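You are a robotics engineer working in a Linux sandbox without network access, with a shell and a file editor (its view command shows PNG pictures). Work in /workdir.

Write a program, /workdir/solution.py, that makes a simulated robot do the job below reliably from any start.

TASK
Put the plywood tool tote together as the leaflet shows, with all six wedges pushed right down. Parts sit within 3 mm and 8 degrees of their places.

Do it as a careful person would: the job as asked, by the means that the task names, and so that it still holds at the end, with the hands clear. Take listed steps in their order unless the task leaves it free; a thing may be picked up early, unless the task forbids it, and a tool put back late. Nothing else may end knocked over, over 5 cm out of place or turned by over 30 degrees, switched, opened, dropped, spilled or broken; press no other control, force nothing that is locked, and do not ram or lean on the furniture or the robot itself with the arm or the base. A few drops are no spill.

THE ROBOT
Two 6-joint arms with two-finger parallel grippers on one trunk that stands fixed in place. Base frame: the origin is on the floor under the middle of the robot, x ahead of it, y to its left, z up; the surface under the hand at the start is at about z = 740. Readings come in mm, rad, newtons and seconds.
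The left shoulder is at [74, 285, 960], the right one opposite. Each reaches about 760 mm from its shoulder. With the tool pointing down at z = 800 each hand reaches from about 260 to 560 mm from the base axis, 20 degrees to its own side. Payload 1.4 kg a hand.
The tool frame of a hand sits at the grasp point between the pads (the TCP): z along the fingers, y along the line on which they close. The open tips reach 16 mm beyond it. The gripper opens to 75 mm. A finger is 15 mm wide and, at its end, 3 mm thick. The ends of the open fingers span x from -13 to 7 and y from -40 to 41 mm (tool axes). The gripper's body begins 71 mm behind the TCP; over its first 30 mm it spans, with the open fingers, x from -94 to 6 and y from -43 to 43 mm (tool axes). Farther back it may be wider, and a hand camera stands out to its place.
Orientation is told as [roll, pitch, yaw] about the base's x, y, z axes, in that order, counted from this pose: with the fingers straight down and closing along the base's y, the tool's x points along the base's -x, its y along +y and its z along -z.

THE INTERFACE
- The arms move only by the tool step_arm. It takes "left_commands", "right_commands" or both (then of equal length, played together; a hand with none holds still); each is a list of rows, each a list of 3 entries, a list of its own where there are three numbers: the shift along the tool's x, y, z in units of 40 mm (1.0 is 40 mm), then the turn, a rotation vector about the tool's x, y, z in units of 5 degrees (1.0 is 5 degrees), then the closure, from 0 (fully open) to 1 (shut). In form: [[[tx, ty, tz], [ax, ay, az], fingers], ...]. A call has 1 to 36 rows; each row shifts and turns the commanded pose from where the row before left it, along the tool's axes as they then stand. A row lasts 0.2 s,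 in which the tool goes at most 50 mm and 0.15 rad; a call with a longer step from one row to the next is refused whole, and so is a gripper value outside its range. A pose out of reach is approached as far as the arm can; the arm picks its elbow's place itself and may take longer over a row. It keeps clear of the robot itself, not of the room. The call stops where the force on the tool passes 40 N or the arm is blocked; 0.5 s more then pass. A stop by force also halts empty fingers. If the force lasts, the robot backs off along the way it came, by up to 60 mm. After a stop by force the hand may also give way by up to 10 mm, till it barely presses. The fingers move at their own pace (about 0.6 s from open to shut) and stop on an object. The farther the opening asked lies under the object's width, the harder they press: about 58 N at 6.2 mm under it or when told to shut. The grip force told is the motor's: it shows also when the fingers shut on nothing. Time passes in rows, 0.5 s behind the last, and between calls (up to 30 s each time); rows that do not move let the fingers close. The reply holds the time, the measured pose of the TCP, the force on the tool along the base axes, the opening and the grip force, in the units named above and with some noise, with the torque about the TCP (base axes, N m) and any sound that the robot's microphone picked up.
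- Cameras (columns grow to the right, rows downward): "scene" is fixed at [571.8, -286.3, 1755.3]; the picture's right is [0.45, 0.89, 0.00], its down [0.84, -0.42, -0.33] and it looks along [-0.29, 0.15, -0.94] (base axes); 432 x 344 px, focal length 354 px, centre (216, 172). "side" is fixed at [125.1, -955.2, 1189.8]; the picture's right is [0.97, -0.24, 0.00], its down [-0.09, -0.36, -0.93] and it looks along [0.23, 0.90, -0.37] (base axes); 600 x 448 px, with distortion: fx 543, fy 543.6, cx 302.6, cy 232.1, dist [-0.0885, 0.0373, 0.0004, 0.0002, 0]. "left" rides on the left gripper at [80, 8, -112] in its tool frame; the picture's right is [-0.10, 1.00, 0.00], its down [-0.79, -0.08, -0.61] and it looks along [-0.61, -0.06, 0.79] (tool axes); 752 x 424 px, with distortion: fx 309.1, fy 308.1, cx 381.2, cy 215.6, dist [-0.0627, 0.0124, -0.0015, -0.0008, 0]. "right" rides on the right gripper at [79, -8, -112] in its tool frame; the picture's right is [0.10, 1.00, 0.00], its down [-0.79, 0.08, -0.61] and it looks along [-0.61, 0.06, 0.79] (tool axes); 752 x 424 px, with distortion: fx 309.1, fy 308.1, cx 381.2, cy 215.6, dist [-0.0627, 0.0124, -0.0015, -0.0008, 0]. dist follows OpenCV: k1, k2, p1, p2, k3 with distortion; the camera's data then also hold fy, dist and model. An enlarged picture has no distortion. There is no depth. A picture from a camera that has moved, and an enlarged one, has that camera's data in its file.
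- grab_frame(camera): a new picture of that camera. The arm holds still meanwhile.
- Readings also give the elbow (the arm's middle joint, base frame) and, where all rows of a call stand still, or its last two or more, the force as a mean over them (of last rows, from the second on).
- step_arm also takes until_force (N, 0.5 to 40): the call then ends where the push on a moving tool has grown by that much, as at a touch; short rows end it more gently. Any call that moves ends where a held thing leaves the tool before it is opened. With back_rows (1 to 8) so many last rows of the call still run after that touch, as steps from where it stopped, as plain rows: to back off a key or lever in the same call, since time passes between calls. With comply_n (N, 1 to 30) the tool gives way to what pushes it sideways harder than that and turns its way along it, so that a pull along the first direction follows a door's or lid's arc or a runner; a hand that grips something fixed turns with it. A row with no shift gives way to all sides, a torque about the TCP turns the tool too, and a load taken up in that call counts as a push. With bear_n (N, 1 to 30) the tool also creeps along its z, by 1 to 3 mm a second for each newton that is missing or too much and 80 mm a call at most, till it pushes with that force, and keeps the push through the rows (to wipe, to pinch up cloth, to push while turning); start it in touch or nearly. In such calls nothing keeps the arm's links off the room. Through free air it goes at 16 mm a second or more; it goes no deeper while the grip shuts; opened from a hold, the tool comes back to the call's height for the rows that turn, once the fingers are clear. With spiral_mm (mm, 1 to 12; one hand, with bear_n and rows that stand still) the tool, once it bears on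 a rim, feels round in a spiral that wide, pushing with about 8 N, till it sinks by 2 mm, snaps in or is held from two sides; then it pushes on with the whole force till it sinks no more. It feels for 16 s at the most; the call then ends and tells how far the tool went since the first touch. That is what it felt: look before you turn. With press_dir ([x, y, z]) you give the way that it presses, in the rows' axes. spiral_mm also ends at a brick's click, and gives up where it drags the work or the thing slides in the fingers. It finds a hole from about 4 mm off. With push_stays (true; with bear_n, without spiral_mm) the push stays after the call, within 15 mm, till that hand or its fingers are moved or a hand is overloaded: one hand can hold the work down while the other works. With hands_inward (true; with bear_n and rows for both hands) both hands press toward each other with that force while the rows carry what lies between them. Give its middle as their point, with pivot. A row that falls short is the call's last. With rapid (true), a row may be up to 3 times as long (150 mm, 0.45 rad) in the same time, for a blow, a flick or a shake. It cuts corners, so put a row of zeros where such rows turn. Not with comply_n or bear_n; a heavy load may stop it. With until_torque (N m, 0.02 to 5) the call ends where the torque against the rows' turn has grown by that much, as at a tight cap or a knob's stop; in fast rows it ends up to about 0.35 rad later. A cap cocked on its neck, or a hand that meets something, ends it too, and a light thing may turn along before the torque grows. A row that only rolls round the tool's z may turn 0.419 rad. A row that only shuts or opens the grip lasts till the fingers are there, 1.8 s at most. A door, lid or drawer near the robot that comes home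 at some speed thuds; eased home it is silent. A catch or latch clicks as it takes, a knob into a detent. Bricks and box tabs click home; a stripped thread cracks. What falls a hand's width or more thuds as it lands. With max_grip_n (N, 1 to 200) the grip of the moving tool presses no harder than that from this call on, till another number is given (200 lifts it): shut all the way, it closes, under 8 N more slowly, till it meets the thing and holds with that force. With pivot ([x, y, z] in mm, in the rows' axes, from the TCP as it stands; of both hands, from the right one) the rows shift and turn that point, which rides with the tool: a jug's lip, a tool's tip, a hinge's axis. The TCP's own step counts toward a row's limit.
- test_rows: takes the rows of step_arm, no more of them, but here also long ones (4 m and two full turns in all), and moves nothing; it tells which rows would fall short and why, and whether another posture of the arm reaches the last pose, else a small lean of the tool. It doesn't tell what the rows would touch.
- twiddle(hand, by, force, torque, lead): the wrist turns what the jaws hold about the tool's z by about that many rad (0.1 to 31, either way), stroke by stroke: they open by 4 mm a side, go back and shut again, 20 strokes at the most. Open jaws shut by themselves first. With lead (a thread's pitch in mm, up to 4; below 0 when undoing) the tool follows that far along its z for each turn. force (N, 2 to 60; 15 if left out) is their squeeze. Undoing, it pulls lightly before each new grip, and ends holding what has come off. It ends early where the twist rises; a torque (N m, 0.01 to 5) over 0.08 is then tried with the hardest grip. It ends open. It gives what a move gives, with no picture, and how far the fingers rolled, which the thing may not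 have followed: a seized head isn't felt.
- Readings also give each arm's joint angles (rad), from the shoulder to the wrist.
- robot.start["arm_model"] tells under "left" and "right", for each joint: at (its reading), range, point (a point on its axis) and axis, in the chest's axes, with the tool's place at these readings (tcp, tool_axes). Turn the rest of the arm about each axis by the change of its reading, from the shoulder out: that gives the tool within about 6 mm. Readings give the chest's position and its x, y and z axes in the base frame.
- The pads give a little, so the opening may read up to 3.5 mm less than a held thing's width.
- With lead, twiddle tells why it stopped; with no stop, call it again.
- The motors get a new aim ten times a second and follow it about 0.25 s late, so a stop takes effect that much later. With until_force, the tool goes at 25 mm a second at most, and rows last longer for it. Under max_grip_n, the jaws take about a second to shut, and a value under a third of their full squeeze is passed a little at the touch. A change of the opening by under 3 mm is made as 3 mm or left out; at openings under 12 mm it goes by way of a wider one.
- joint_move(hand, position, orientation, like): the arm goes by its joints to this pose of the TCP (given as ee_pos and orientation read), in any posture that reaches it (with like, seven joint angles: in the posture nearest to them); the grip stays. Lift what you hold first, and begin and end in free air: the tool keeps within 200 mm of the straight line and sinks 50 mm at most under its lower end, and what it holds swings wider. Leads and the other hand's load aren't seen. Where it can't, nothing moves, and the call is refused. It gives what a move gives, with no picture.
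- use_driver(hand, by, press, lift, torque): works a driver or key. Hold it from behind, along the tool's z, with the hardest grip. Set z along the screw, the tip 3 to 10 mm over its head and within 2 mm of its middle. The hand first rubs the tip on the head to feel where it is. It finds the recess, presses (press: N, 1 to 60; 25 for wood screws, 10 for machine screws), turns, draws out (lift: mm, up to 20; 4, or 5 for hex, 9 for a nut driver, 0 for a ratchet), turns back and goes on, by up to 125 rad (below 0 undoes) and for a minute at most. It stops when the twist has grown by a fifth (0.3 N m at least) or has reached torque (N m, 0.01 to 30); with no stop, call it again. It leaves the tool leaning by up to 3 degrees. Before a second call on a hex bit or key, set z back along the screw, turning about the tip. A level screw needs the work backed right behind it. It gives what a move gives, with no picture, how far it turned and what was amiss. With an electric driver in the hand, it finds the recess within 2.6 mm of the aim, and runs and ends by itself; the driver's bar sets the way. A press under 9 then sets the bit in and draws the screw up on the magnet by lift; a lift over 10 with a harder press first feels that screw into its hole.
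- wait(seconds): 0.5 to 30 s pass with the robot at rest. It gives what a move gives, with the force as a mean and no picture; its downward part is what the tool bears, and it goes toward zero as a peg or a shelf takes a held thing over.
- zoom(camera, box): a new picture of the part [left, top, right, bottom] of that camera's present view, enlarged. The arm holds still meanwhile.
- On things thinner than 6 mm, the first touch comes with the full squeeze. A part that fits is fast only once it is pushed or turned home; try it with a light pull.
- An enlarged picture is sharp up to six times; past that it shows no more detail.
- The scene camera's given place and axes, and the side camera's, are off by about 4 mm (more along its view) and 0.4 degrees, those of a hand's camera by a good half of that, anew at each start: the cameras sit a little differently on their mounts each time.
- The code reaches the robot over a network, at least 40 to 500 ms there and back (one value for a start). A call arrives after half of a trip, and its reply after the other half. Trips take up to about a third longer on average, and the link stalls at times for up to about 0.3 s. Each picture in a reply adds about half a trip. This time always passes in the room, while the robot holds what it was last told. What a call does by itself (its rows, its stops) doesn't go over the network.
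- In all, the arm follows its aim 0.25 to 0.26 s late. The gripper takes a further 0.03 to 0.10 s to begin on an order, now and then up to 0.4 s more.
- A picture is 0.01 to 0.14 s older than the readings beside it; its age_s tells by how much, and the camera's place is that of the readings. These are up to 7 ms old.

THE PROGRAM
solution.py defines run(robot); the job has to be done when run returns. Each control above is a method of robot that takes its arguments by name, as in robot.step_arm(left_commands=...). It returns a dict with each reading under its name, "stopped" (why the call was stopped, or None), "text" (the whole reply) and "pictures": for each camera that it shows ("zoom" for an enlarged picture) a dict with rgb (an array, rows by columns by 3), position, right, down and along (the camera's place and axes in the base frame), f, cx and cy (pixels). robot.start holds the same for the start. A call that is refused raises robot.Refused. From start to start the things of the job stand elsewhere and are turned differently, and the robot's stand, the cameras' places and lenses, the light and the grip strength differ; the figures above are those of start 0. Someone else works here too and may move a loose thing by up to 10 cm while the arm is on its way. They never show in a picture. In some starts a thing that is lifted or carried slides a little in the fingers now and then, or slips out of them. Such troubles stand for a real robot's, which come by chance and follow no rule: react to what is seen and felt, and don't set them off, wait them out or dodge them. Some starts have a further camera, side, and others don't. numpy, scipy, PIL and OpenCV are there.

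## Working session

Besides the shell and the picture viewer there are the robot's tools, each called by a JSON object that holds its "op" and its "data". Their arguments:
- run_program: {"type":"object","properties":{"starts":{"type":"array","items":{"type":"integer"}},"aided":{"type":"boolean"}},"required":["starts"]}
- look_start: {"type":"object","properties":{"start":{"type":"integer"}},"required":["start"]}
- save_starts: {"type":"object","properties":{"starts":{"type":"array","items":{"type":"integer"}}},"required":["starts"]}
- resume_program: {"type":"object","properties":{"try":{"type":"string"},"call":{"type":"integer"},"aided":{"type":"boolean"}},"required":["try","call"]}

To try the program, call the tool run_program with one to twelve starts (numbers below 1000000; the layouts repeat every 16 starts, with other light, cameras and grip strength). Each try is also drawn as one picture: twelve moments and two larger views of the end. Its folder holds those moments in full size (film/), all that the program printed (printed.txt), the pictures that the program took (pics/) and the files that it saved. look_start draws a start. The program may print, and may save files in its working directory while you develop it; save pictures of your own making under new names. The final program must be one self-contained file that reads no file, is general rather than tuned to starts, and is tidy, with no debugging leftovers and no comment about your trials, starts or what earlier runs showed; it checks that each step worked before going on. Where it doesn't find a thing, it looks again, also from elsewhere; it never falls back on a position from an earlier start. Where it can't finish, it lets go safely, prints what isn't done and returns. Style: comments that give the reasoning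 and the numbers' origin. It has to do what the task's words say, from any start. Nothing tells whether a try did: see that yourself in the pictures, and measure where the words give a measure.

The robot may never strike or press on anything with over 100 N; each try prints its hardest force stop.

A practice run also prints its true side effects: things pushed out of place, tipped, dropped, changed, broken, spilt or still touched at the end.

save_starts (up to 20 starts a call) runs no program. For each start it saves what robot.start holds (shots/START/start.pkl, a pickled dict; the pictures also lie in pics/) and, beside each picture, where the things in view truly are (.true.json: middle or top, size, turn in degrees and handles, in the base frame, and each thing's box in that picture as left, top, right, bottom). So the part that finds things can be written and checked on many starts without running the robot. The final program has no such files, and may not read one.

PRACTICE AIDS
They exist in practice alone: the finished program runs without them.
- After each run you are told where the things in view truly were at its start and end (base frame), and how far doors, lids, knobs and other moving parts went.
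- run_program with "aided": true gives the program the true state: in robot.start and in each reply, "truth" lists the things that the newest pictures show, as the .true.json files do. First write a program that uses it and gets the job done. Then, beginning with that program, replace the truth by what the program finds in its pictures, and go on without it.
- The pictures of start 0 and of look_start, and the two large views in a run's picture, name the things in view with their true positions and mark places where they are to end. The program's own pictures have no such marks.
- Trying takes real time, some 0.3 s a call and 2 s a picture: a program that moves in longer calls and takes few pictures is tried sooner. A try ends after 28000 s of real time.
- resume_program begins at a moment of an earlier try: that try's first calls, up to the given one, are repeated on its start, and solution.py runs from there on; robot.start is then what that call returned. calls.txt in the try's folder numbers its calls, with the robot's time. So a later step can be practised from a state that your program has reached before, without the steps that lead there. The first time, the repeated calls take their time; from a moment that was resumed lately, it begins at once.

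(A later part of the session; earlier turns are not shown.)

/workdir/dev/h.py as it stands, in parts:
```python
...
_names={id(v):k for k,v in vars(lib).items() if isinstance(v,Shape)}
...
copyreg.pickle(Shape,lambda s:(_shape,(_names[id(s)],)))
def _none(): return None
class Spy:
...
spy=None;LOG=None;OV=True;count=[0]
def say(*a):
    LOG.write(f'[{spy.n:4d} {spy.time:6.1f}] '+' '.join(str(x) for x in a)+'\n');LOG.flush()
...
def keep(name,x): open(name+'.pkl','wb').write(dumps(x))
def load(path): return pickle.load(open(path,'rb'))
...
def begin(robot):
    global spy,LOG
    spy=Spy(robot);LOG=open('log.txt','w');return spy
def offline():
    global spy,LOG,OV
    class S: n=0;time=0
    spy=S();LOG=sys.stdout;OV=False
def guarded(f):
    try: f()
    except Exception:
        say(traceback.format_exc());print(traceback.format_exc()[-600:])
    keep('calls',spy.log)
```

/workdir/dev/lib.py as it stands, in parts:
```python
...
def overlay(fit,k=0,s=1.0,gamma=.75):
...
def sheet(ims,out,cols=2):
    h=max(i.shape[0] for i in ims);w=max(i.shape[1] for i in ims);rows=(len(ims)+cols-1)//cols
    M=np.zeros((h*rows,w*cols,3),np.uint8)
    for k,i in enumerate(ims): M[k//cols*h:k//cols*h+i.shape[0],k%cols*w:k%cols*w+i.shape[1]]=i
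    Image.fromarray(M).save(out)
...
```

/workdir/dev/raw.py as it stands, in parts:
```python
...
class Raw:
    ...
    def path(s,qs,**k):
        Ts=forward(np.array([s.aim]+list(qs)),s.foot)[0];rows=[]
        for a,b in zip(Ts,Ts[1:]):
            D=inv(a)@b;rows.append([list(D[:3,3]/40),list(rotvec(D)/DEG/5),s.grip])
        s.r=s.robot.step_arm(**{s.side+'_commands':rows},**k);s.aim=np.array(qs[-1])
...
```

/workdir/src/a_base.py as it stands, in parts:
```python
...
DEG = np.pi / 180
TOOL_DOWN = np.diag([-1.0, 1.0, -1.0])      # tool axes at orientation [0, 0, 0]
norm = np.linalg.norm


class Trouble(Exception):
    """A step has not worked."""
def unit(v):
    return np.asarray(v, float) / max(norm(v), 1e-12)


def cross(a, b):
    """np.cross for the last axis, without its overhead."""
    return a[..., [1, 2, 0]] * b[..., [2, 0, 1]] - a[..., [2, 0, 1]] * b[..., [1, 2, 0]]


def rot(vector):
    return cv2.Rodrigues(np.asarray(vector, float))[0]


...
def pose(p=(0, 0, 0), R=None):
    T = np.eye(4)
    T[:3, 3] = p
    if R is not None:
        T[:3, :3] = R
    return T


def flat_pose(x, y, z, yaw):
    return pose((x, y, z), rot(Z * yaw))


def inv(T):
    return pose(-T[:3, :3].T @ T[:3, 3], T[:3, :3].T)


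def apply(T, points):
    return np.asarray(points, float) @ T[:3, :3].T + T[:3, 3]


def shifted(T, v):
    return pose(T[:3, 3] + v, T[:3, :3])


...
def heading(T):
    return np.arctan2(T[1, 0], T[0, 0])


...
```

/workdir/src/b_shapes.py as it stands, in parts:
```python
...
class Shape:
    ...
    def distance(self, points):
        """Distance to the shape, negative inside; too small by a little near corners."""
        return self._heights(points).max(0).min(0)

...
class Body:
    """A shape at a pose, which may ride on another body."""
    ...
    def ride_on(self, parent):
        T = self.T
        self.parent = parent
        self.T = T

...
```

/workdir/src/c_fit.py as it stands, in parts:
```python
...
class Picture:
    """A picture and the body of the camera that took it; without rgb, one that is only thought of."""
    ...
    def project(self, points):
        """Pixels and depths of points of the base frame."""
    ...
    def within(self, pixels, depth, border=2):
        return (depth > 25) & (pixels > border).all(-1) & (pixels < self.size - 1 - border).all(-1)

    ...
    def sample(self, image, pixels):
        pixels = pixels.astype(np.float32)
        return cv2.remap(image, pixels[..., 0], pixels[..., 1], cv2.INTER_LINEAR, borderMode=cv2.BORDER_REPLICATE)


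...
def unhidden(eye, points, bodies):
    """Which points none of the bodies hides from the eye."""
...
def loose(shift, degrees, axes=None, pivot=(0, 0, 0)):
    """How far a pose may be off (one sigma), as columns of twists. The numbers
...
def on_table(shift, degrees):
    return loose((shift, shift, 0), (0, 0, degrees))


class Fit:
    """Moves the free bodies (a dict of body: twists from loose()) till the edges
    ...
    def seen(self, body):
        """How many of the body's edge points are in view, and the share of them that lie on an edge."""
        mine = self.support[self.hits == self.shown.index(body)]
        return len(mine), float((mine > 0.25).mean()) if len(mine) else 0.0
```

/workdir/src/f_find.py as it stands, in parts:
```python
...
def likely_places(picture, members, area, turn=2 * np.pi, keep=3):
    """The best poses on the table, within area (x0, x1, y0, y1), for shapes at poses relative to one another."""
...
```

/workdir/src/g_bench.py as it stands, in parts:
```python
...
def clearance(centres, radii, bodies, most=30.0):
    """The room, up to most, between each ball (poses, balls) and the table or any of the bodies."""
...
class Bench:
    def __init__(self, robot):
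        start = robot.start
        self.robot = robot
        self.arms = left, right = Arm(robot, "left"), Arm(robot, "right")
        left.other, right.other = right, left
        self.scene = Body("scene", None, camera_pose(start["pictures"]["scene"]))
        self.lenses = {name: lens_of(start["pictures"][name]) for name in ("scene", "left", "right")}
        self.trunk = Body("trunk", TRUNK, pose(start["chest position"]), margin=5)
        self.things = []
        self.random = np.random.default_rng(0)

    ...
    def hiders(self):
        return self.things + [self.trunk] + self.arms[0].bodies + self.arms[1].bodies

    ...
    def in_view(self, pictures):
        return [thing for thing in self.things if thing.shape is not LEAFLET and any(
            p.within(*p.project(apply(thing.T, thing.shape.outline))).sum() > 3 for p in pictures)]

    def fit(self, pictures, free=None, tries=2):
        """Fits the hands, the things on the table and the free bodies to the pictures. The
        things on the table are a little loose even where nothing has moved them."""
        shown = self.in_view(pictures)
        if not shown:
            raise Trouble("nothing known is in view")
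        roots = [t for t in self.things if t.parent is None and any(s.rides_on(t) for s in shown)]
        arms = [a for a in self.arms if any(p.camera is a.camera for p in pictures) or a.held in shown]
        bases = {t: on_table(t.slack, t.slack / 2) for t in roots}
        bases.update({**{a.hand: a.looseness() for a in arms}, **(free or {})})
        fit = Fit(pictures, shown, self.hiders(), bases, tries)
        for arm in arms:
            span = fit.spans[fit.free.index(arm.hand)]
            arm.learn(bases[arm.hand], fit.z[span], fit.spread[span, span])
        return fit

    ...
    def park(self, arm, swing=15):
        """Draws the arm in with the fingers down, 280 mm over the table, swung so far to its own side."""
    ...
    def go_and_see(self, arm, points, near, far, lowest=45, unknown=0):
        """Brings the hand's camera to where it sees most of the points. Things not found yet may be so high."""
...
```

View /workdir/tmp/m1.png

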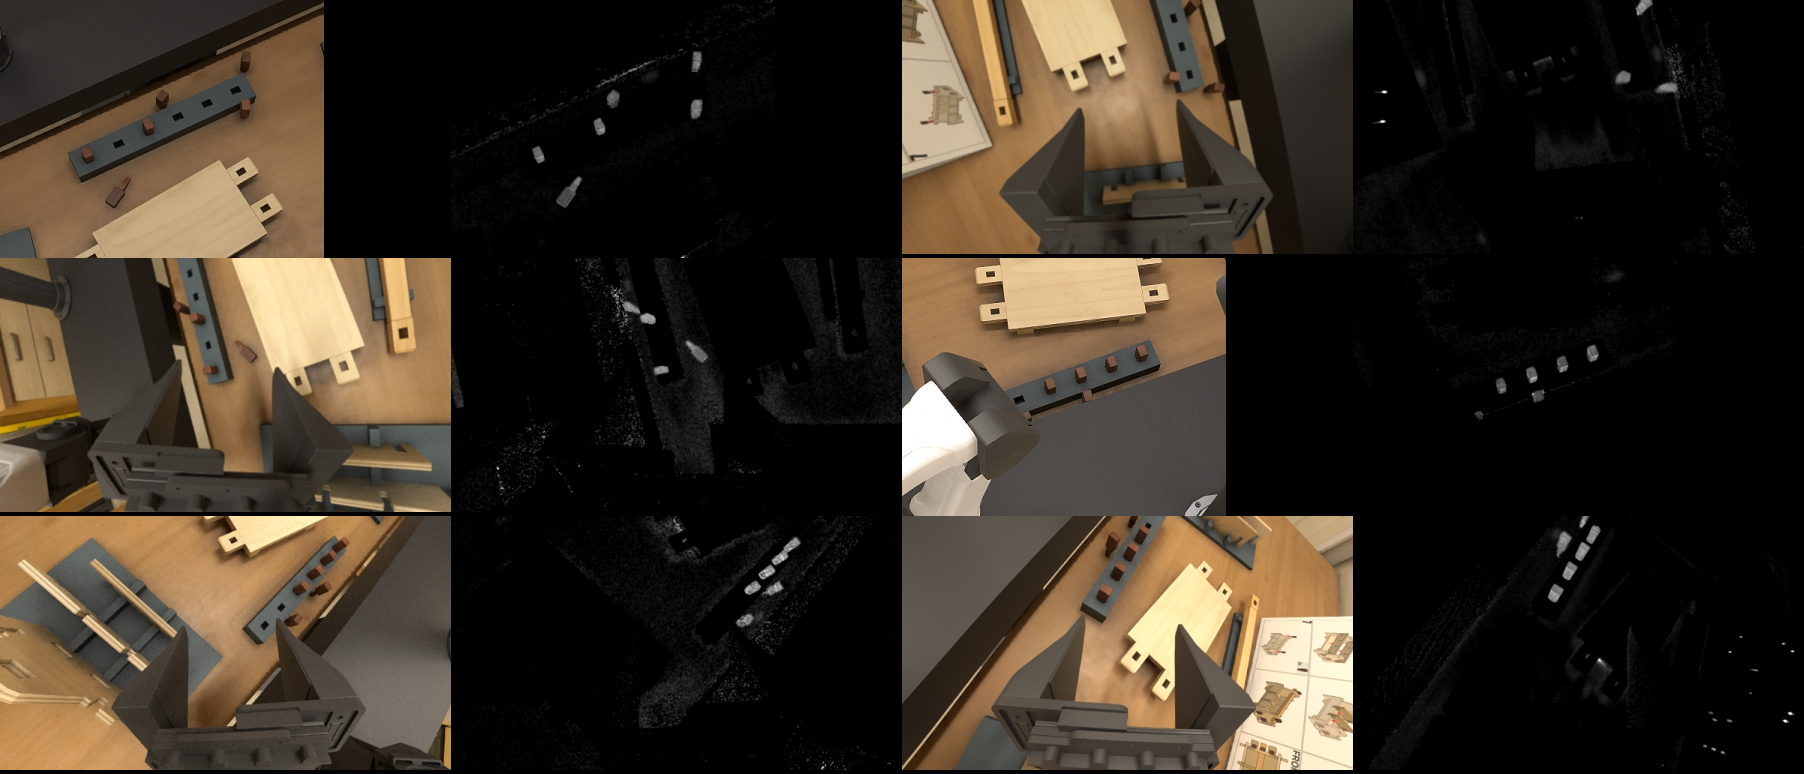

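```bash
cd /workdir; cat >> src/f_find.py <<'E'
def redness(picture):
    """From -1 to 1: how far each pixel has the wedges' reddish brown rather than the table's tan."""
    r, g, b = cv2.split(np.log(cv2.GaussianBlur(picture.rgb.astype(np.float32), (0, 0), 1.0) + 6))
    # Light and shade move a colour along one line of these two ratios; the wedges lie about 0.25 off it.
    off = (r - g) - 0.5 * (g - b)
    return np.clip((off - picture.camera.tan - 0.13) / 0.06, -1, 1)


def usual_tan(picture):
    r, g, b = cv2.split(np.log(cv2.GaussianBlur(picture.rgb.astype(np.float32), (0, 0), 1.0) + 6))
    return np.median(((r - g) - 0.5 * (g - b))[(r - g > 0.15) & (g - b > 0.15)])


def silhouette(picture, T, scale=1.0):
    """A wedge at T as a small mask, with the pixel of its upper left corner."""
    hulls = [picture.project(apply(T, solid))[0] * scale for solid in WEDGE.solids]
    corner = np.vstack(hulls).min(0).astype(int)
    mask = np.zeros(np.minimum(np.vstack(hulls).max(0).astype(int) - corner + 2, 2000)[::-1], np.uint8)
    for hull in hulls:
        cv2.fillConvexPoly(mask, cv2.convexHull(((hull - corner) * 16).astype(np.int32)), 1, shift=4)
    return mask, corner


def covered(picture, poses):
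    """Which pixels wedges at these poses cover."""
    mask = np.zeros(picture.size[::-1], np.uint8)
    for T in poses:
        for solid in WEDGE.solids:
            pixels, depth = picture.project(apply(T, solid))
            if depth.min() > 25:
                cv2.fillConvexPoly(mask, cv2.convexHull((pixels * 16).astype(np.int32)), 1, shift=4)
    return mask


def on_ray(picture, pixel, z):
    eye, ray = picture.camera.T[:3, 3], picture.rays([pixel])[0]
    return eye + ray * (z - eye[2]) / min(ray[2], -1e-3)


# A loose wedge stands on its tip or lies on a wide or a narrow face: the turn, and the height of its frame.
WEDGE_LIES = [(np.eye(3), SHANK), (rot(Y * np.pi / 2), 6.0), (rot(X * np.pi / 2), 8.0)]


def wedge_guesses(picture, evidence, pixel, level):
    """For each way to lie on the level, the two poses near the pixel that cover most of the evidence."""
    scale = min(1.0, 1.5 * norm(on_ray(picture, pixel, level) - picture.camera.T[:3, 3]) / picture.f[0])
    reach = 70
    corner = (np.asarray(pixel) * scale).astype(int) - reach
    patch = cv2.warpAffine(cv2.GaussianBlur(evidence, (0, 0), 0.4 / scale),
                           np.array([[scale, 0, -corner[0]], [0, scale, -corner[1]]]), (2 * reach, 2 * reach))
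    guesses = []
    for k, (R, height) in enumerate(WEDGE_LIES):
        rated = []
        for yaw in np.arange(0, 360 if k else 180, 10) * DEG:
            mask, at = silhouette(picture, pose(on_ray(picture, pixel, level + height), rot(Z * yaw) @ R), scale)
            if max(mask.shape) < 2 * reach:
                _, gain, _, place = cv2.minMaxLoc(cv2.matchTemplate(patch, mask.astype(np.float32), cv2.TM_CCORR))
                origin = on_ray(picture, pixel + (corner + place - at) / scale, level + height)
                rated.append((gain, yaw, pose(origin, rot(Z * yaw) @ R)))
        rated.sort(key=lambda r: -r[0])
        others = [r for r in rated if abs(np.sin((r[1] - rated[0][1]) / (2 if k else 1))) > 0.4]
        guesses += [r[2] for r in rated[:1] + others[:1]]
    return guesses


def leaflet_edge(picture, near, hiders):
    """The pose of the leaflet's lower edge: the line behind the point near where white paper begins."""
    rgb = cv2.blur(picture.rgb.astype(np.float32), (2, 2)) + 6
    paper = (np.log(rgb[..., 0] / rgb[..., 2]) < 0.3) * np.clip(rgb.min(2) / np.percentile(rgb.min(2), 97), 0, 1)
    along, back = np.meshgrid(np.arange(-520, 521, 8.0), np.arange(0, 330, 3.0))
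    best = (0, None)
    for yaw in np.arange(-24, 25, 1.5) * DEG:
        frame = flat_pose(near[0], near[1], TABLE, yaw)
        points = apply(frame, np.stack([back, along, 0 * back], -1))
        pixels, depth = picture.project(points)
        seen = picture.within(pixels, depth) & unhidden(picture.camera.T[:3, 3], points.reshape(-1, 3), hiders).reshape(back.shape)
        white = picture.sample(paper.astype(np.float32), pixels) * seen
        # Paper behind the line and none before it, over the leaflet's 420 mm.
        step = cv2.filter2D(white, -1, np.outer([-1] * 6 + [0] + [1, 1, 1, 0.5, 0.3, 0.2], np.ones(53)), borderType=cv2.BORDER_CONSTANT)
        i, j = np.unravel_index(step.argmax(), step.shape)
        best = max(best, (step[i, j] / 212, frame @ pose((back[i, j], along[i, j], 0))), key=lambda b: b[0])
    return best[1] if best[0] > 0.15 else None


E
cat > src/h_survey.py <<'E'
# ---------------------------------------------------------------------------
# Taking stock of the bench
# ---------------------------------------------------------------------------

WORK_AREA = np.array([165, 760, -620, 620])     # what the arms can reach of the table
HOLDER_SLOTS = {END: 55.0, SIDE: 0.0, DIVIDER: -55.0}


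def corners_of(bodies):
    return np.vstack([apply(b.T, b.shape.corners) for b in bodies])


def around(point, reach):
    """The part of the work area within reach of the point."""
    area = np.repeat(point[:2], 2) + reach * np.array([-1, 1, -1, 1])
    return np.clip(area, np.repeat(WORK_AREA[::2], 2), np.repeat(WORK_AREA[1::2], 2))


class Survey(Bench):
    def of(self, shape):
        return [thing for thing in self.things if thing.shape is shape]

    def overview(self):
        for arm in self.arms:
            if not arm.busy:
                self.park(arm, 105)
        return self.picture(self.scene)

    def hand_view(self, arm, points, near=260, unknown=0):
        """A picture of the points by the hand's camera, with the hand's pose put right by it."""
        picture = self.go_and_see(arm, points, near, near + 80, 50, unknown)
        if self.in_view([picture]):
            self.fit([picture], tries=3)
        return picture

    def hand_views(self, area, unknown):
        """Pictures by the hands' cameras that together cover the area, from its middle outward."""
        spots = [np.linspace(a, b, 2 * int((b - a) / 300) + 3)[1::2] for a, b in (area[:2], area[2:])]
        middle = area.reshape(2, 2).mean(1)
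        for x, y in sorted(itertools.product(*spots), key=lambda spot: norm(spot - middle)):
            points = np.array([(x + a, y + b, TABLE) for a in (-100, 0, 100) for b in (-100, 0, 100)])
            for arm in sorted(self.arms, key=lambda a: -a.sign * y):
                try:
                    if not arm.held:
                        yield self.hand_view(arm, points, 340, unknown)
                        break
                except Trouble:
                    pass

    def spot(self, picture, group, area, turn=2 * np.pi):
        """Looks for a group of bodies, the first of which carries the others, in the picture."""
        root, before = group[0], group[0].T
        lie = inv(flat_pose(*before[:2, 3], TABLE, heading(before)))
        members = [(body.shape, lie @ body.T) for body in group]
        self.things += [body for body in group if body not in self.things]
        for place in likely_places(picture, members, area, turn, 4):
            root.T = place @ members[0][1]
            zoom = self.picture(picture.camera, corners_of(group), 40)
            if root in self.in_view([zoom]):
                fit = self.fit([zoom], {root: on_table(8, 3)}, 3, firm=True)
                if fit.agrees(group, 60, 0.55):
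                    self.fit([zoom], {root: on_table(2, 1)})
                    return zoom
        root.T = before
        self.things = [thing for thing in self.things if thing not in group]
        return None

    def survey(self):
        for arm in self.arms:
            # The open fingers, always in view, show how the camera sits on the hand.
            picture = Picture(self.robot.start["pictures"][arm.side], arm.camera)
            Fit([picture], arm.fingers, arm.fingers, {arm.camera: loose(2.3, 0.23)})
        overview = self.overview()
        self.floor, self.block, self.rest = Body("floor", FLOOR), Body("block", BLOCK), Body("rest", REST)
        self.bar = Body("bar", BAR, pose(27 * Z), self.rest)
        wanted = [([self.floor], WORK_AREA, np.pi), ([self.block], WORK_AREA, np.pi), ([self.rest, self.bar], WORK_AREA, np.pi)]
        for half in ((60, 620), (-620, -60)):
            holder = Body("holder", HOLDER)
            panels = [Body(name, shape, pose((0, y, 9)), holder)
                      for name, (shape, y) in zip(("end", "side", "divider"), HOLDER_SLOTS.items())]
            wanted.append(([holder] + panels, np.r_[WORK_AREA[:2], half], 2 * np.pi))
        for group, _, _ in wanted:
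            group[0].T = pose(TABLE * Z)
        zooms = [zoom for zoom in (self.spot(overview, *want) for want in wanted) if zoom]
        if not zooms:
            raise Trouble("none of the parts is to be seen")
        roots = [thing for thing in self.things if thing.parent is None]
        self.fit(zooms, {self.scene: loose((4, 4, 6), 0.4), **{root: on_table(6, 1) for root in roots}})
        behind = max(thing.T[0, 3] for thing in roots if thing.shape is not HOLDER)
        edge = leaflet_edge(overview, (behind, np.mean([root.T[1, 3] for root in roots])), self.hiders())
        self.things += [Body("leaflet", LEAFLET, edge)] if edge is not None else []
        for group, area, turn in wanted:
            if group[0] not in self.things and not any(self.spot(p, group, area, turn) for p in self.hand_views(area, 165)):
                raise Trouble(f"the {group[0].name} is not to be seen")
        if self.floor.T[1, 0] < 0:      # from here on the floor's x points to the robot's left
            self.floor.T = self.floor.T @ HALF_TURN
        stretch = np.array([(x, y, 20) for x in np.linspace(-200, 200, 9) for y in (-60, 0, 60)])
        stretch = apply(self.block.T, stretch)
        self.spot_wedges(self.picture(self.scene, stretch, 10))
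        for arm in self.arms:
            self.spot_wedges(self.hand_view(arm, stretch[arm.sign * (stretch[:, 1] - stretch[:, 1].mean()) > -60], unknown=50))
        self.find_wedges(self.block.T[:3, 3])

    # Wedges

    def find_wedges(self, near):
        """Looks on, first round the point near, till all six wedges are known."""
        def views():
            yield self.overview()
            yield from self.hand_views(around(near, 140), 50)
            yield from self.hand_views(WORK_AREA, 50)

        pictures = views()
        while len(self.of(WEDGE)) < 6:
            picture = next(pictures, None)
            if picture is None:
                raise Trouble("a wedge is not to be found")
            self.spot_wedges(picture)

    def unexplained(self, picture):
        """The picture's redness, but for the wedges that are known."""
        known = covered(picture, [wedge.T for wedge in self.of(WEDGE)])
        return redness(picture) * (1 - cv2.dilate(known, np.ones((5, 5), np.uint8)))

    def spot_wedges(self, picture):
        """Takes a close look at each red patch of the picture and adds the wedges that it finds."""
        tried = np.zeros(picture.size[::-1], np.uint8)
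        eye, leaflets = picture.camera.T[:3, 3], self.of(LEAFLET)
        while len(self.of(WEDGE)) < 6:
            red = cv2.morphologyEx((self.unexplained(picture) > 0.3).astype(np.uint8), cv2.MORPH_OPEN, np.ones((2, 2)))
            patches = []
            for k, (*_, size) in enumerate((found := cv2.connectedComponentsWithStats(red * (1 - tried)))[2][1:], 1):
                point = on_ray(picture, found[3][k], TABLE + 25)
                area = size * (norm(point - eye) / picture.f[0]) ** 2       # a head's top has 192 square mm
                if (80 < area < 5000 and (np.abs(around(point, 0)[::2] - point[:2]) < 25).all()
                        and unhidden(eye, point[None], leaflets + [self.trunk])[0]):
                    patches.append((min(area, 300), k))
            if not patches:
                return
            patch = (found[1] == max(patches)[1]).astype(np.uint8)
            pixel = cv2.minMaxLoc(cv2.distanceTransform(patch, cv2.DIST_L2, 3))[3]
            wedge = self.identify(picture.camera, on_ray(picture, pixel, TABLE + 25))
            tried |= cv2.circle(patch * (wedge is None), pixel, 2, 1, -1).astype(np.uint8)

    def identify(self, camera, point):
        """Adds the wedge that the camera sees toward the point, if a close picture shows clearly how it lies."""
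        picture = self.picture(camera, point, 45)
        eye, pixel = camera.T[:3, 3], picture.project(point)[0]
        evidence = self.unexplained(picture)
        # Where something stands before the place, a lack of red says nothing.
        grid = np.mgrid[0:picture.size[1]:4, 0:picture.size[0]:4]
        rays = picture.rays(grid[::-1].reshape(2, -1).T)
        free = unhidden(eye, eye + rays / norm(rays, axis=1)[:, None] * norm(point - eye), self.hiders())
        free = cv2.resize(free.reshape(grid.shape[1:]).astype(np.float32), tuple(picture.size.tolist()))
        evidence = np.maximum(evidence, -free)
        hole = loose((0.8, 0.6, 0), (1.5, 1.5, 4), self.block.T)
        guesses = [(self.block.T @ pose((x, 0, 28)), self.block, hole) for x in BLOCK_HOLES]
        guesses = [g for g in guesses if abs(norm(cross(g[0][:3, 3] + 13 * Z - eye, unit(point - eye)))) < 22]
        for level in TABLE + np.array([0, 9, 28, DECK_Z]):
            if self.bears(on_ray(picture, pixel, level + 8), level, 25):
                guesses += [(T, None, on_table(1.5, 6)) for T in wedge_guesses(picture, evidence, pixel, level)
                            if self.bears(apply(T, 8 * Z), level, 2) and self.is_vacant(T)]
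        best = (0, None)
        for T, parent, play in guesses:
            wedge = Body("wedge", WEDGE, T)
            fit = Fit([picture], [wedge], self.hiders() + [wedge], {wedge: play}, 1)
            mask = covered(picture, [wedge.T]) > 0
            gain = evidence[mask].sum() * (norm(point - eye) / picture.f[0]) ** 2
            clear = fit.agrees([wedge], 22, 0.5) and evidence[mask].sum() > 0.5 * np.abs(evidence[mask]).sum()
            say('     guess', wedge.T[:3, 3].round(), wedge.T[:3, 2].round(1), bool(parent), round(gain), round(fit.score, 1), fit.seen(wedge), clear)
            # Being in a hole explains the same patch with fewer free numbers.
            rating = gain + 15 * fit.score + 100 * bool(parent)
            if rating > best[0]:
                wedge.ride_on(parent)
                best = (rating, wedge if clear and gain > 120 else None)
        if best[1]:
            self.things.append(best[1])
        return best[1]

    def bears(self, point, level, reach):
        """Whether there is a surface at that level within reach of the point."""
        under = np.array([(*point[:2], level - 2)]) + reach * np.array([(0, 0, 0), X, -X, Y, -Y])
        return level == TABLE or any(((t.shape.distance(apply(inv(t.T), under)) < 0) &
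                                      (t.shape.distance(apply(inv(t.T), under + 4 * Z)) > 0)).any() for t in self.things)

    def is_vacant(self, T):
        return clearance(apply(shifted(T, 3 * Z), WEDGE.outline)[None], np.zeros(len(WEDGE.outline)), self.things).min() > -3


E
python - <<'E'
p='/workdir/src/c_fit.py';s=open(p).read()
s=s.replace('''        mine = self.support[self.hits == self.shown.index(body)]
        return len(mine), float((mine > 0.25).mean()) if len(mine) else 0.0
''','''        mine = self.support[self.hits == (self.shown.index(body) if body in self.shown else -1)]
        return len(mine), float((mine > 0.25).mean()) if len(mine) else 0.0

    def agrees(self, bodies, least, share):
        """Whether at least so many of the bodies' edge points are in view, and this share of them found."""
        counts, shares = np.array([self.seen(body) for body in bodies]).T
        return counts.sum() >= least and counts @ shares >= share * counts.sum()
''')
open(p,'w').write(s)
p='/workdir/src/a_base.py';s=open(p).read()
s=s.replace('''norm = np.linalg.norm
''','''HALF_TURN = np.diag([-1.0, -1.0, 1.0, 1.0])     # about z; it leaves every part as it is
norm = np.linalg.norm
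''')
open(p,'w').write(s)
p='/workdir/src/g_bench.py';s=open(p).read()
s=s.replace('''    def fit(self, pictures, free=None, tries=2):
        """Fits the hands, the things on the table and the free bodies to the pictures. The
        things on the table are a little loose even where nothing has moved them."""
''','''    def fit(self, pictures, free=None, tries=2, firm=False):
        """Fits the hands, the things on the table and the free bodies to the pictures. The things on
        the table are a little loose even where nothing has moved them. With firm, only the free bodies move."""
''')
s=s.replace('''        bases = {t: on_table''','''        roots, arms = ([], []) if firm else (roots, arms)
        bases = {t: on_table''')
s=s.replace('''        self.things = []
''','''        for camera in (self.scene, left.camera, right.camera):
            camera.tan = usual_tan(Picture(start["pictures"][camera.name], camera))
        self.things = []
''')
open(p,'w').write(s)
p='/workdir/dev/h.py';s=open(p).read()
s=s.replace("def _none()","def _shape_name(s): return _names.get(id(s))\ndef _none()")
s=s.replace('''def guarded(f):''','''_picture=Bench.picture
PICS=[]
def picture(self,*a,**k):
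    p=_picture(self,*a,**k)
    if OV=='keep': keep(f'p{spy.n:04d}',(self,p,a,k))
    return p
Bench.picture=picture
def guarded(f):''')
open(p,'w').write(s)
E
cat > solution.py <<'E'
import sys; sys.path.insert(0,'/workdir/dev')
import h
from h import *
h.OV='keep'
def run(robot):
    robot=begin(robot)
    def main():
        b=Survey(robot)
        try: b.survey()
        finally: keep('survey',b)
    guarded(main)
E
```

```text
(no output)
```

{"op": "run_program", "data": {"starts": [0,15]}}

```text
start 0: the program ran to its end; ended at 77 s after 55 calls; force stops 0; side effects: none; picture: runs/013_start0/film.png
truly, at the start (base frame, mm): tote floor middle [372.0, -170.0, 758.0], turned -85.0 degrees; handle bar middle [495.0, -148.0, 767.0], turned -97.0 degrees; tote end middle [362.0, 258.0, 824.0], turned -12.0 degrees; tote side middle [350.0, 205.0, 776.0], turned -12.0 degrees; tote divider middle [338.0, 151.0, 776.0], turned -12.0 degrees; tote end middle [379.0, -508.0, 824.0], turned -9.0 degrees; tote side middle [387.0, -454.0, 776.0], turned -9.0 degrees; tote divider middle [396.0, -399.0, 776.0], turned -9.0 degrees; wedge middle [187.0, 28.0, 763.0], turned -118.0 degrees; wedge middle [252.0, -7.0, 763.0], turned -114.0 degrees; wedge middle [188.0, -106.0, 763.0], turned 28.0 degrees; wedge middle [220.0, -143.0, 770.0], turned -90.0 degrees; wedge middle [276.0, -216.0, 746.0], turned -10.0 degrees; wedge middle [220.0, -235.0, 770.0], turned -90.0 degrees; right panel holder middle [387.0, -454.0, 752.0], turned -99.0 degrees; wedge block middle [220.0, -120.0, 754.0], turned -90.0 degrees
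truly, at the end (base frame, mm): tote floor middle [372.0, -170.0, 758.0], turned -85.0 degrees; handle bar middle [495.0, -148.0, 767.0], turned -97.0 degrees; tote end middle [362.0, 258.0, 824.0], turned -12.0 degrees; tote side middle [350.0, 205.0, 776.0], turned -12.0 degrees; tote divider middle [338.0, 151.0, 776.0], turned -12.0 degrees; tote end middle [379.0, -508.0, 824.0], turned -9.0 degrees; tote side middle [387.0, -454.0, 776.0], turned -9.0 degrees; tote divider middle [396.0, -399.0, 776.0], turned -9.0 degrees; wedge middle [187.0, 28.0, 763.0], turned -118.0 degrees; wedge middle [252.0, -7.0, 763.0], turned -114.0 degrees; wedge middle [188.0, -106.0, 763.0], turned 28.0 degrees; wedge middle [220.0, -143.0, 770.0], turned -90.0 degrees; wedge middle [276.0, -216.0, 746.0], turned -10.0 degrees; wedge middle [220.0, -235.0, 770.0], turned -90.0 degrees; right panel holder middle [387.0, -454.0, 752.0], turned -99.0 degrees; left panel holder middle [350.0, 205.0, 752.0], turned -102.0 degrees
Traceback (most recent call last):
  File "/workdir/dev/h.py", line 79, in guarded
    try: f()
         ~^^
  File "solution.py", line 9, in main
    try: b.survey()
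         ~~~~~~~~^^
  File "/workdir/src/h_survey.py", line 102, in survey
    self.find_wedges(self.block.T[:3, 3])
    ~~~~~~~~~~~~~~~~^^^^^^^^^^^^^^^^^^^^^
  File "/workdir/src/h_survey.py", line 117, in find_wedges
    raise Trouble("a wedge is not to be found")
lib.Trouble: a wedge is not to be found

start 15: the program ran to its end; ended at 64 s after 59 calls; force stops 0; side effects: none; picture: runs/013_start15/film.png
truly, at the start (base frame, mm): tote floor middle [448.0, -10.0, 758.0], turned -89.0 degrees; handle bar middle [607.0, 32.0, 767.0], turned -93.0 degrees; tote end middle [442.0, 403.0, 824.0], turned 9.0 degrees; tote side middle [450.0, 348.0, 776.0], turned 9.0 degrees; tote divider middle [458.0, 294.0, 776.0], turned 9.0 degrees; tote end middle [419.0, -345.0, 824.0], turned -13.0 degrees; tote side middle [431.0, -291.0, 776.0], turned -13.0 degrees; tote divider middle [444.0, -238.0, 776.0], turned -13.0 degrees; wedge middle [275.0, 140.0, 748.0], turned 123.0 degrees; wedge middle [320.0, 99.0, 770.0], turned -90.0 degrees; wedge middle [320.0, 53.0, 770.0], turned -90.0 degrees; wedge middle [320.0, 7.0, 770.0], turned -90.0 degrees; wedge middle [369.0, -42.0, 746.0], turned -122.0 degrees; wedge middle [292.0, -138.0, 763.0], turned -119.0 degrees; wedge block middle [320.0, 30.0, 754.0], turned -90.0 degrees; right panel holder middle [431.0, -291.0, 752.0], turned -103.0 degrees
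truly, at the end (base frame, mm): tote floor middle [448.0, -10.0, 758.0], turned -89.0 degrees; handle bar middle [607.0, 32.0, 767.0], turned -93.0 degrees; tote end middle [442.0, 403.0, 824.0], turned 9.0 degrees; tote side middle [450.0, 348.0, 776.0], turned 9.0 degrees; tote divider middle [458.0, 294.0, 776.0], turned 9.0 degrees; tote end middle [419.0, -345.0, 824.0], turned -13.0 degrees; tote side middle [431.0, -291.0, 776.0], turned -13.0 degrees; tote divider middle [444.0, -238.0, 776.0], turned -13.0 degrees; wedge middle [275.0, 140.0, 748.0], turned 123.0 degrees; wedge middle [320.0, 99.0, 770.0], turned -90.0 degrees; wedge middle [320.0, 53.0, 770.0], turned -90.0 degrees; wedge middle [320.0, 7.0, 770.0], turned -90.0 degrees; wedge middle [369.0, -42.0, 746.0], turned -122.0 degrees; wedge middle [292.0, -138.0, 763.0], turned -119.0 degrees; left panel holder middle [450.0, 348.0, 752.0], turned -81.0 degrees; right panel holder middle [431.0, -291.0, 752.0], turned -103.0 degrees
Traceback (most recent call last):
  File "/workdir/dev/h.py", line 79, in guarded
    try: f()
         ~^^
  File "solution.py", line 9, in main
    try: b.survey()
         ~~~~~~~~^^
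  File "/workdir/src/h_survey.py", line 102, in survey
    self.find_wedges(self.block.T[:3, 3])
    ~~~~~~~~~~~~~~~~^^^^^^^^^^^^^^^^^^^^^
  File "/workdir/src/h_survey.py", line 117, in find_wedges
    raise Trouble("a wedge is not to be found")
lib.Trouble: a wedge is not to be found
```

```bash
cd /workdir; cut -c1-200 runs/013_start0/log.txt | sed -n 11,60p
```

```text
[   8    8.7]   fit 0008_1 scene+scene+scene+scene+scene 0.5s floor:[-1.0,-0.3,0.0][0.0,0.0,0.0] block:[-2.0,2.2,0.0][0.0,0.0,-0.0] rest:[-0.3,-0.0,0.0][0.0,0.0,0.2] holder:[-1.0,3.9,0.0][0.0,0.0,0.1]
[  10    8.7]      guess [252.  -9. 761.] [0. 0. 1.] False 149 20.9 (68, 0.9558823529411765) True
[  10    8.7]      guess [252.  -9. 761.] [0. 0. 1.] False 113 9.8 (54, 0.5555555555555556) False
[  10    8.7]      guess [242. -20. 774.] [-0.5 -0.9  0. ] False -13 6.1 (77, 0.24675324675324675) False
[  10    8.7]      guess [244. -21. 776.] [-0.5 -0.8  0. ] False 4 5.2 (68, 0.2647058823529412) False
[  11    8.7]      guess [187.  27. 761.] [0. 0. 1.] False 62 22.0 (69, 1.0) False
[  11    8.7]      guess [186.  27. 761.] [0. 0. 1.] False 16 8.9 (54, 0.4444444444444444) False
[  11    8.7]      guess [140.  48. 746.] [-0.2 -1.   0. ] False 0 0.0 (0, 0.0) False
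[  11    8.7]      guess [140.  30. 746.] [0. 1. 0.] False 0 0.0 (0, 0.0) False
[  11    8.7]      guess [184.  31. 748.] [ 0.8 -0.6  0. ] False 32 7.4 (37, 0.6486486486486487) False
[  11    8.7]      guess [190.  26. 748.] [-0.8  0.6  0. ] False 24 9.6 (54, 0.7222222222222222) False
[  12    8.7]      guess [ 219. -145.  768.] [0. 0. 1.] True 155 17.1 (56, 0.9642857142857143) True
[  12    8.7]      guess [ 226. -148.  789.] [0. 0. 1.] False 149 10.4 (68, 0.7647058823529411) True
[  12    8.7]      guess [ 225. -150.  789.] [0. 0. 1.] False 156 7.8 (69, 0.4057971014492754) False
[  12    8.7]      guess [ 227. -130.  774.] [-0.7 -0.8  0. ] False 162 3.7 (78, 0.1794871794871795) False
[  12    8.7]      guess [ 222. -161.  774.] [-0.4  0.9  0. ] False 132 2.1 (78, 0.1282051282051282) False
[  12    8.7]      guess [ 228. -129.  776.] [-0.8 -0.7  0. ] False 124 3.6 (75, 0.18666666666666668) False
[  12    8.7]      guess [ 226. -158.  776.] [-0.6  0.8  0. ] False 131 4.1 (74, 0.17567567567567569) False
[  13    8.7]      guess [ 218. -237.  768.] [ 0. -0.  1.] True 113 18.4 (56, 0.9642857142857143) True
[  13    8.7]      guess [ 226. -238.  789.] [0. 0. 1.] False 100 13.5 (67, 0.7761194029850746) False
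[  13    8.7]      guess [ 230. -241.  789.] [0. 0. 1.] False 106 5.9 (67, 0.2537313432835821) False
[  13    8.7]      guess [ 229. -221.  774.] [-0.5 -0.9  0. ] False 83 4.3 (78, 0.15384615384615385) False
[  13    8.7]      guess [ 227. -227.  774.] [0.2 1.  0. ] False 43 2.9 (68, 0.22058823529411764) False
[  13    8.7]      guess [ 230. -219.  776.] [-0.5 -0.9  0. ] False 87 4.7 (75, 0.21333333333333335) False
[  13    8.7]      guess [ 227. -228.  776.] [0.3 1.  0. ] False 60 3.1 (68, 0.14705882352941177) False
[  14    8.7]      guess [ 273. -216.  746.] [ 0.5 -0.9  0. ] False -75 23.7 (76, 0.9736842105263158) False
[  14    8.7]      guess [ 277. -221.  746.] [-0.7  0.7  0. ] False -162 10.2 (79, 0.46835443037974683) False
[  14    8.7]      guess [ 272. -216.  748.] [ 0.5 -0.9  0. ] False -62 19.7 (77, 0.7532467532467533) False
[  14    8.7]      guess [ 276. -222.  748.] [-0.6  0.8  0. ] False -88 11.2 (74, 0.5135135135135135) False
[  15    8.7]      guess [ 143. -123.  761.] [0. 0. 1.] False 0 0.0 (0, 0.0) False
[  15    8.7]      guess [ 138. -122.  761.] [0. 0. 1.] False 0 0.0 (0, 0.0) False
[  15    8.7]      guess [141. -78. 746.] [-0.2 -1.   0. ] False 2 0.0 (0, 0.0) False
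[  15    8.7]      guess [ 139. -107.  746.] [0. 1. 0.] False 0 0.0 (0, 0.0) False
[  15    8.7]      guess [142. -80. 748.] [-0.2 -1.   0. ] False 2 0.0 (0, 0.0) False
[  15    8.7]      guess [138. -98. 748.] [0.2 1.  0. ] False 1 0.0 (0, 0.0) False
[  17   22.1]   fit 0017_2 left 0.1s lefthand:[-2.4,0.3,-0.9][-0.3,-0.2,-2.6] | floor213/0.86 block166/0.91 rest27/0.63 bar15/0.87 holde33/0.58 wedge53/0.85
[  18   22.1]      guess [ 190. -107.  761.] [0. 0. 1.] False 303 7.3 (59, 0.3898305084745763) False
[  18   22.1]      guess [ 188. -108.  761.] [0. 0. 1.] False 269 7.2 (48, 0.4166666666666667) False
[  18   22.1]      guess [ 185. -117.  746.] [-0.6 -0.8  0. ] False 303 4.5 (46, 0.391304347826087) False
[  18   22.1]      guess [ 187. -114.  748.] [-0.8 -0.6  0. ] False 234 4.0 (51, 0.3137254901960784) False
[  18   22.1]      guess [201. -88. 789.] [0. 0. 1.] False 269 6.5 (57, 0.38596491228070173) False
[  18   22.1]      guess [200. -87. 789.] [0. 0. 1.] False 145 8.7 (75, 0.37333333333333335) False
[  18   22.1]      guess [ 193. -104.  774.] [0.8 0.7 0. ] False 228 4.6 (74, 0.1891891891891892) False
[  18   22.1]      guess [ 193. -103.  776.] [0.5 0.9 0. ] False 248 4.7 (57, 0.3508771929824561) False
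[  19   22.1]      guess [ 278. -195.  761.] [0. 0. 1.] False 158 2.8 (54, 0.16666666666666666) False
[  19   22.1]      guess [ 277. -194.  761.] [0. 0. 1.] False 129 3.9 (70, 0.18571428571428572) False
[  19   22.1]      guess [ 274. -217.  746.] [ 0.5 -0.9  0. ] False 622 12.1 (77, 0.5584415584415584) True
[  19   22.1]      guess [ 279. -226.  746.] [-0.5  0.9  0. ] False 485 5.6 (75, 0.25333333333333335) False
[  19   22.1]      guess [ 278. -224.  748.] [-0.3  1.   0. ] False 584 6.8 (76, 0.25) False
[  19   22.1]      guess [ 275. -216.  748.] [ 0.5 -0.9  0. ] False 590 7.1 (75, 0.38666666666666666) False
```

```bash
cd /workdir/dev; cat > t8.py <<'E'
from h import *
offline()
ims=[]
for s,n in ((0,11),(0,14),(0,18),(0,19),(15,10),(15,12)):
    b,p,a,k=load(f'../runs/013_start{s}/p{n:04d}.pkl')
    r,g,bl=cv2.split(np.log(cv2.GaussianBlur(p.rgb.astype(np.float32),(0,0),1)+6))
    w=(r-g)-.5*(g-bl)-p.camera.tan
    W=np.clip((w+.1)/.4*255,0,255).astype(np.uint8);print(p.camera.name,p.camera.tan,np.median(w),np.percentile(w,99))
    ims+=[p.rgb,np.dstack([W,W,W])]
sheet([cv2.resize(i,None,fx=.6 if i.shape[1]>500 else .75,fy=.6 if i.shape[1]>500 else .75,interpolation=cv2.INTER_AREA) for i in ims],'../tmp/m1.png',4)
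E
python t8.py
```

```text
scene 0.07384956 0.004956126 0.16277465
scene 0.07384956 0.009943247 0.16561794
left 0.055982113 -0.0076189637 0.21927232
left 0.055982113 0.008455396 0.2081465
scene 0.05402291 0.0062366724 0.16470751
scene 0.05402291 0.007921815 0.16386583
```

View /workdir/tmp/m1.png

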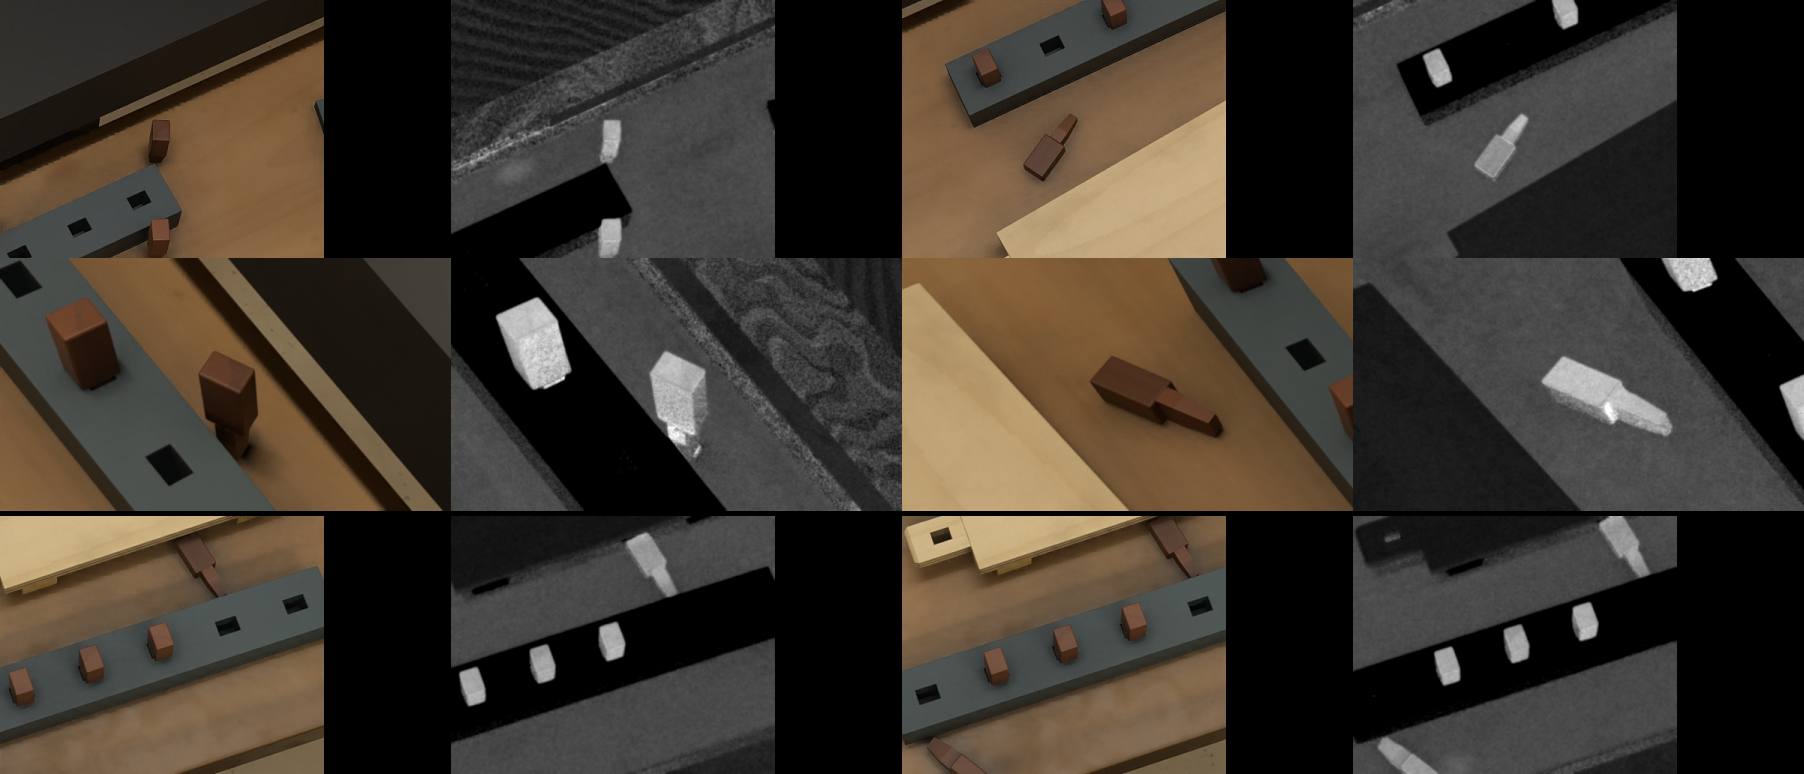

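```bash
cd /workdir/dev; sed -i 's/(off - picture.camera.tan - 0.13) \/ 0.06/(off - picture.camera.tan - 0.08) \/ 0.04/; s/lie about 0.25 off it/lie 0.12 to 0.22 off it/' ../src/f_find.py; cat > t9.py <<'E'
from h import *
offline()
ims=[]
for s,n in ((0,18),(0,19)):
    b,p,a,k=load(f'../runs/013_start{s}/p{n:04d}.pkl')
    b.picture=lambda *a:p
    b.identify(a[0],a[1])
    w=Body('w',WEDGE,flat_pose(188,-108,761,28*DEG) if n==18 else b.things[-1].T)
    f=Fit([p],[w],[t for t in b.hiders() if t.shape is not WEDGE]+[w],{w:loose(1.5,(2,2,8))},3);print(f.seen(w),w.T[:3,3],f.z)
    px=p.project(w.T[:3,3])[0].astype(int)*3
    ims.append(overlay(f,0,3)[px[1]-330:px[1]+330,px[0]-400:px[0]+400])
sheet(ims,'../tmp/m1.png',2)
E
python t9.py | cut -c1-150
```

```text
[   0    0.0]      guess [ 186. -108.  761.] [0. 0. 1.] False 462 10.5 (68, 0.4411764705882353) False
[   0    0.0]      guess [ 189. -106.  761.] [0. 0. 1.] False 440 5.7 (59, 0.2542372881355932) False
[   0    0.0]      guess [ 185. -118.  746.] [-0.7 -0.7  0. ] False 463 6.7 (59, 0.3728813559322034) False
[   0    0.0]      guess [ 174. -134.  746.] [0.5 0.9 0. ] False 373 5.2 (49, 0.32653061224489793) False
[   0    0.0]      guess [199. -86. 789.] [0. 0. 1.] False 361 8.1 (69, 0.4057971014492754) False
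[   0    0.0]      guess [199. -88. 789.] [0. 0. 1.] False 398 7.4 (54, 0.4074074074074074) False
[   0    0.0]      guess [ 193. -103.  774.] [0.9 0.5 0. ] False 329 6.4 (75, 0.29333333333333333) False
[   0    0.0]      guess [ 192. -103.  776.] [0.5 0.8 0. ] False 394 4.5 (57, 0.2982456140350877) False
(67, 0.7164179104477612) [ 187.18 -107.8   760.9 ] [-0.55  0.13 -0.07  0.44 -0.57  0.36]
[   0    0.0]      guess [ 278. -195.  761.] [0. 0. 1.] False 345 2.8 (67, 0.13432835820895522) False
[   0    0.0]      guess [ 279. -197.  761.] [0. 0. 1.] False 353 3.6 (75, 0.14666666666666667) False
[   0    0.0]      guess [ 273. -215.  746.] [ 0.5 -0.9  0. ] False 1055 16.1 (77, 0.8441558441558441) True
[   0    0.0]      guess [ 279. -226.  746.] [-0.5  0.9  0. ] False 759 5.6 (75, 0.25333333333333335) False
[   0    0.0]      guess [ 278. -224.  748.] [-0.3  1.   0. ] False 815 6.8 (76, 0.25) False
[   0    0.0]      guess [ 275. -216.  748.] [ 0.5 -0.9  0. ] False 915 7.4 (75, 0.37333333333333335) False
(77, 0.8181818181818182) [ 272.71 -215.75  745.47] [-0.03 -0.38 -0.36  0.08  0.6  -0.02]
```

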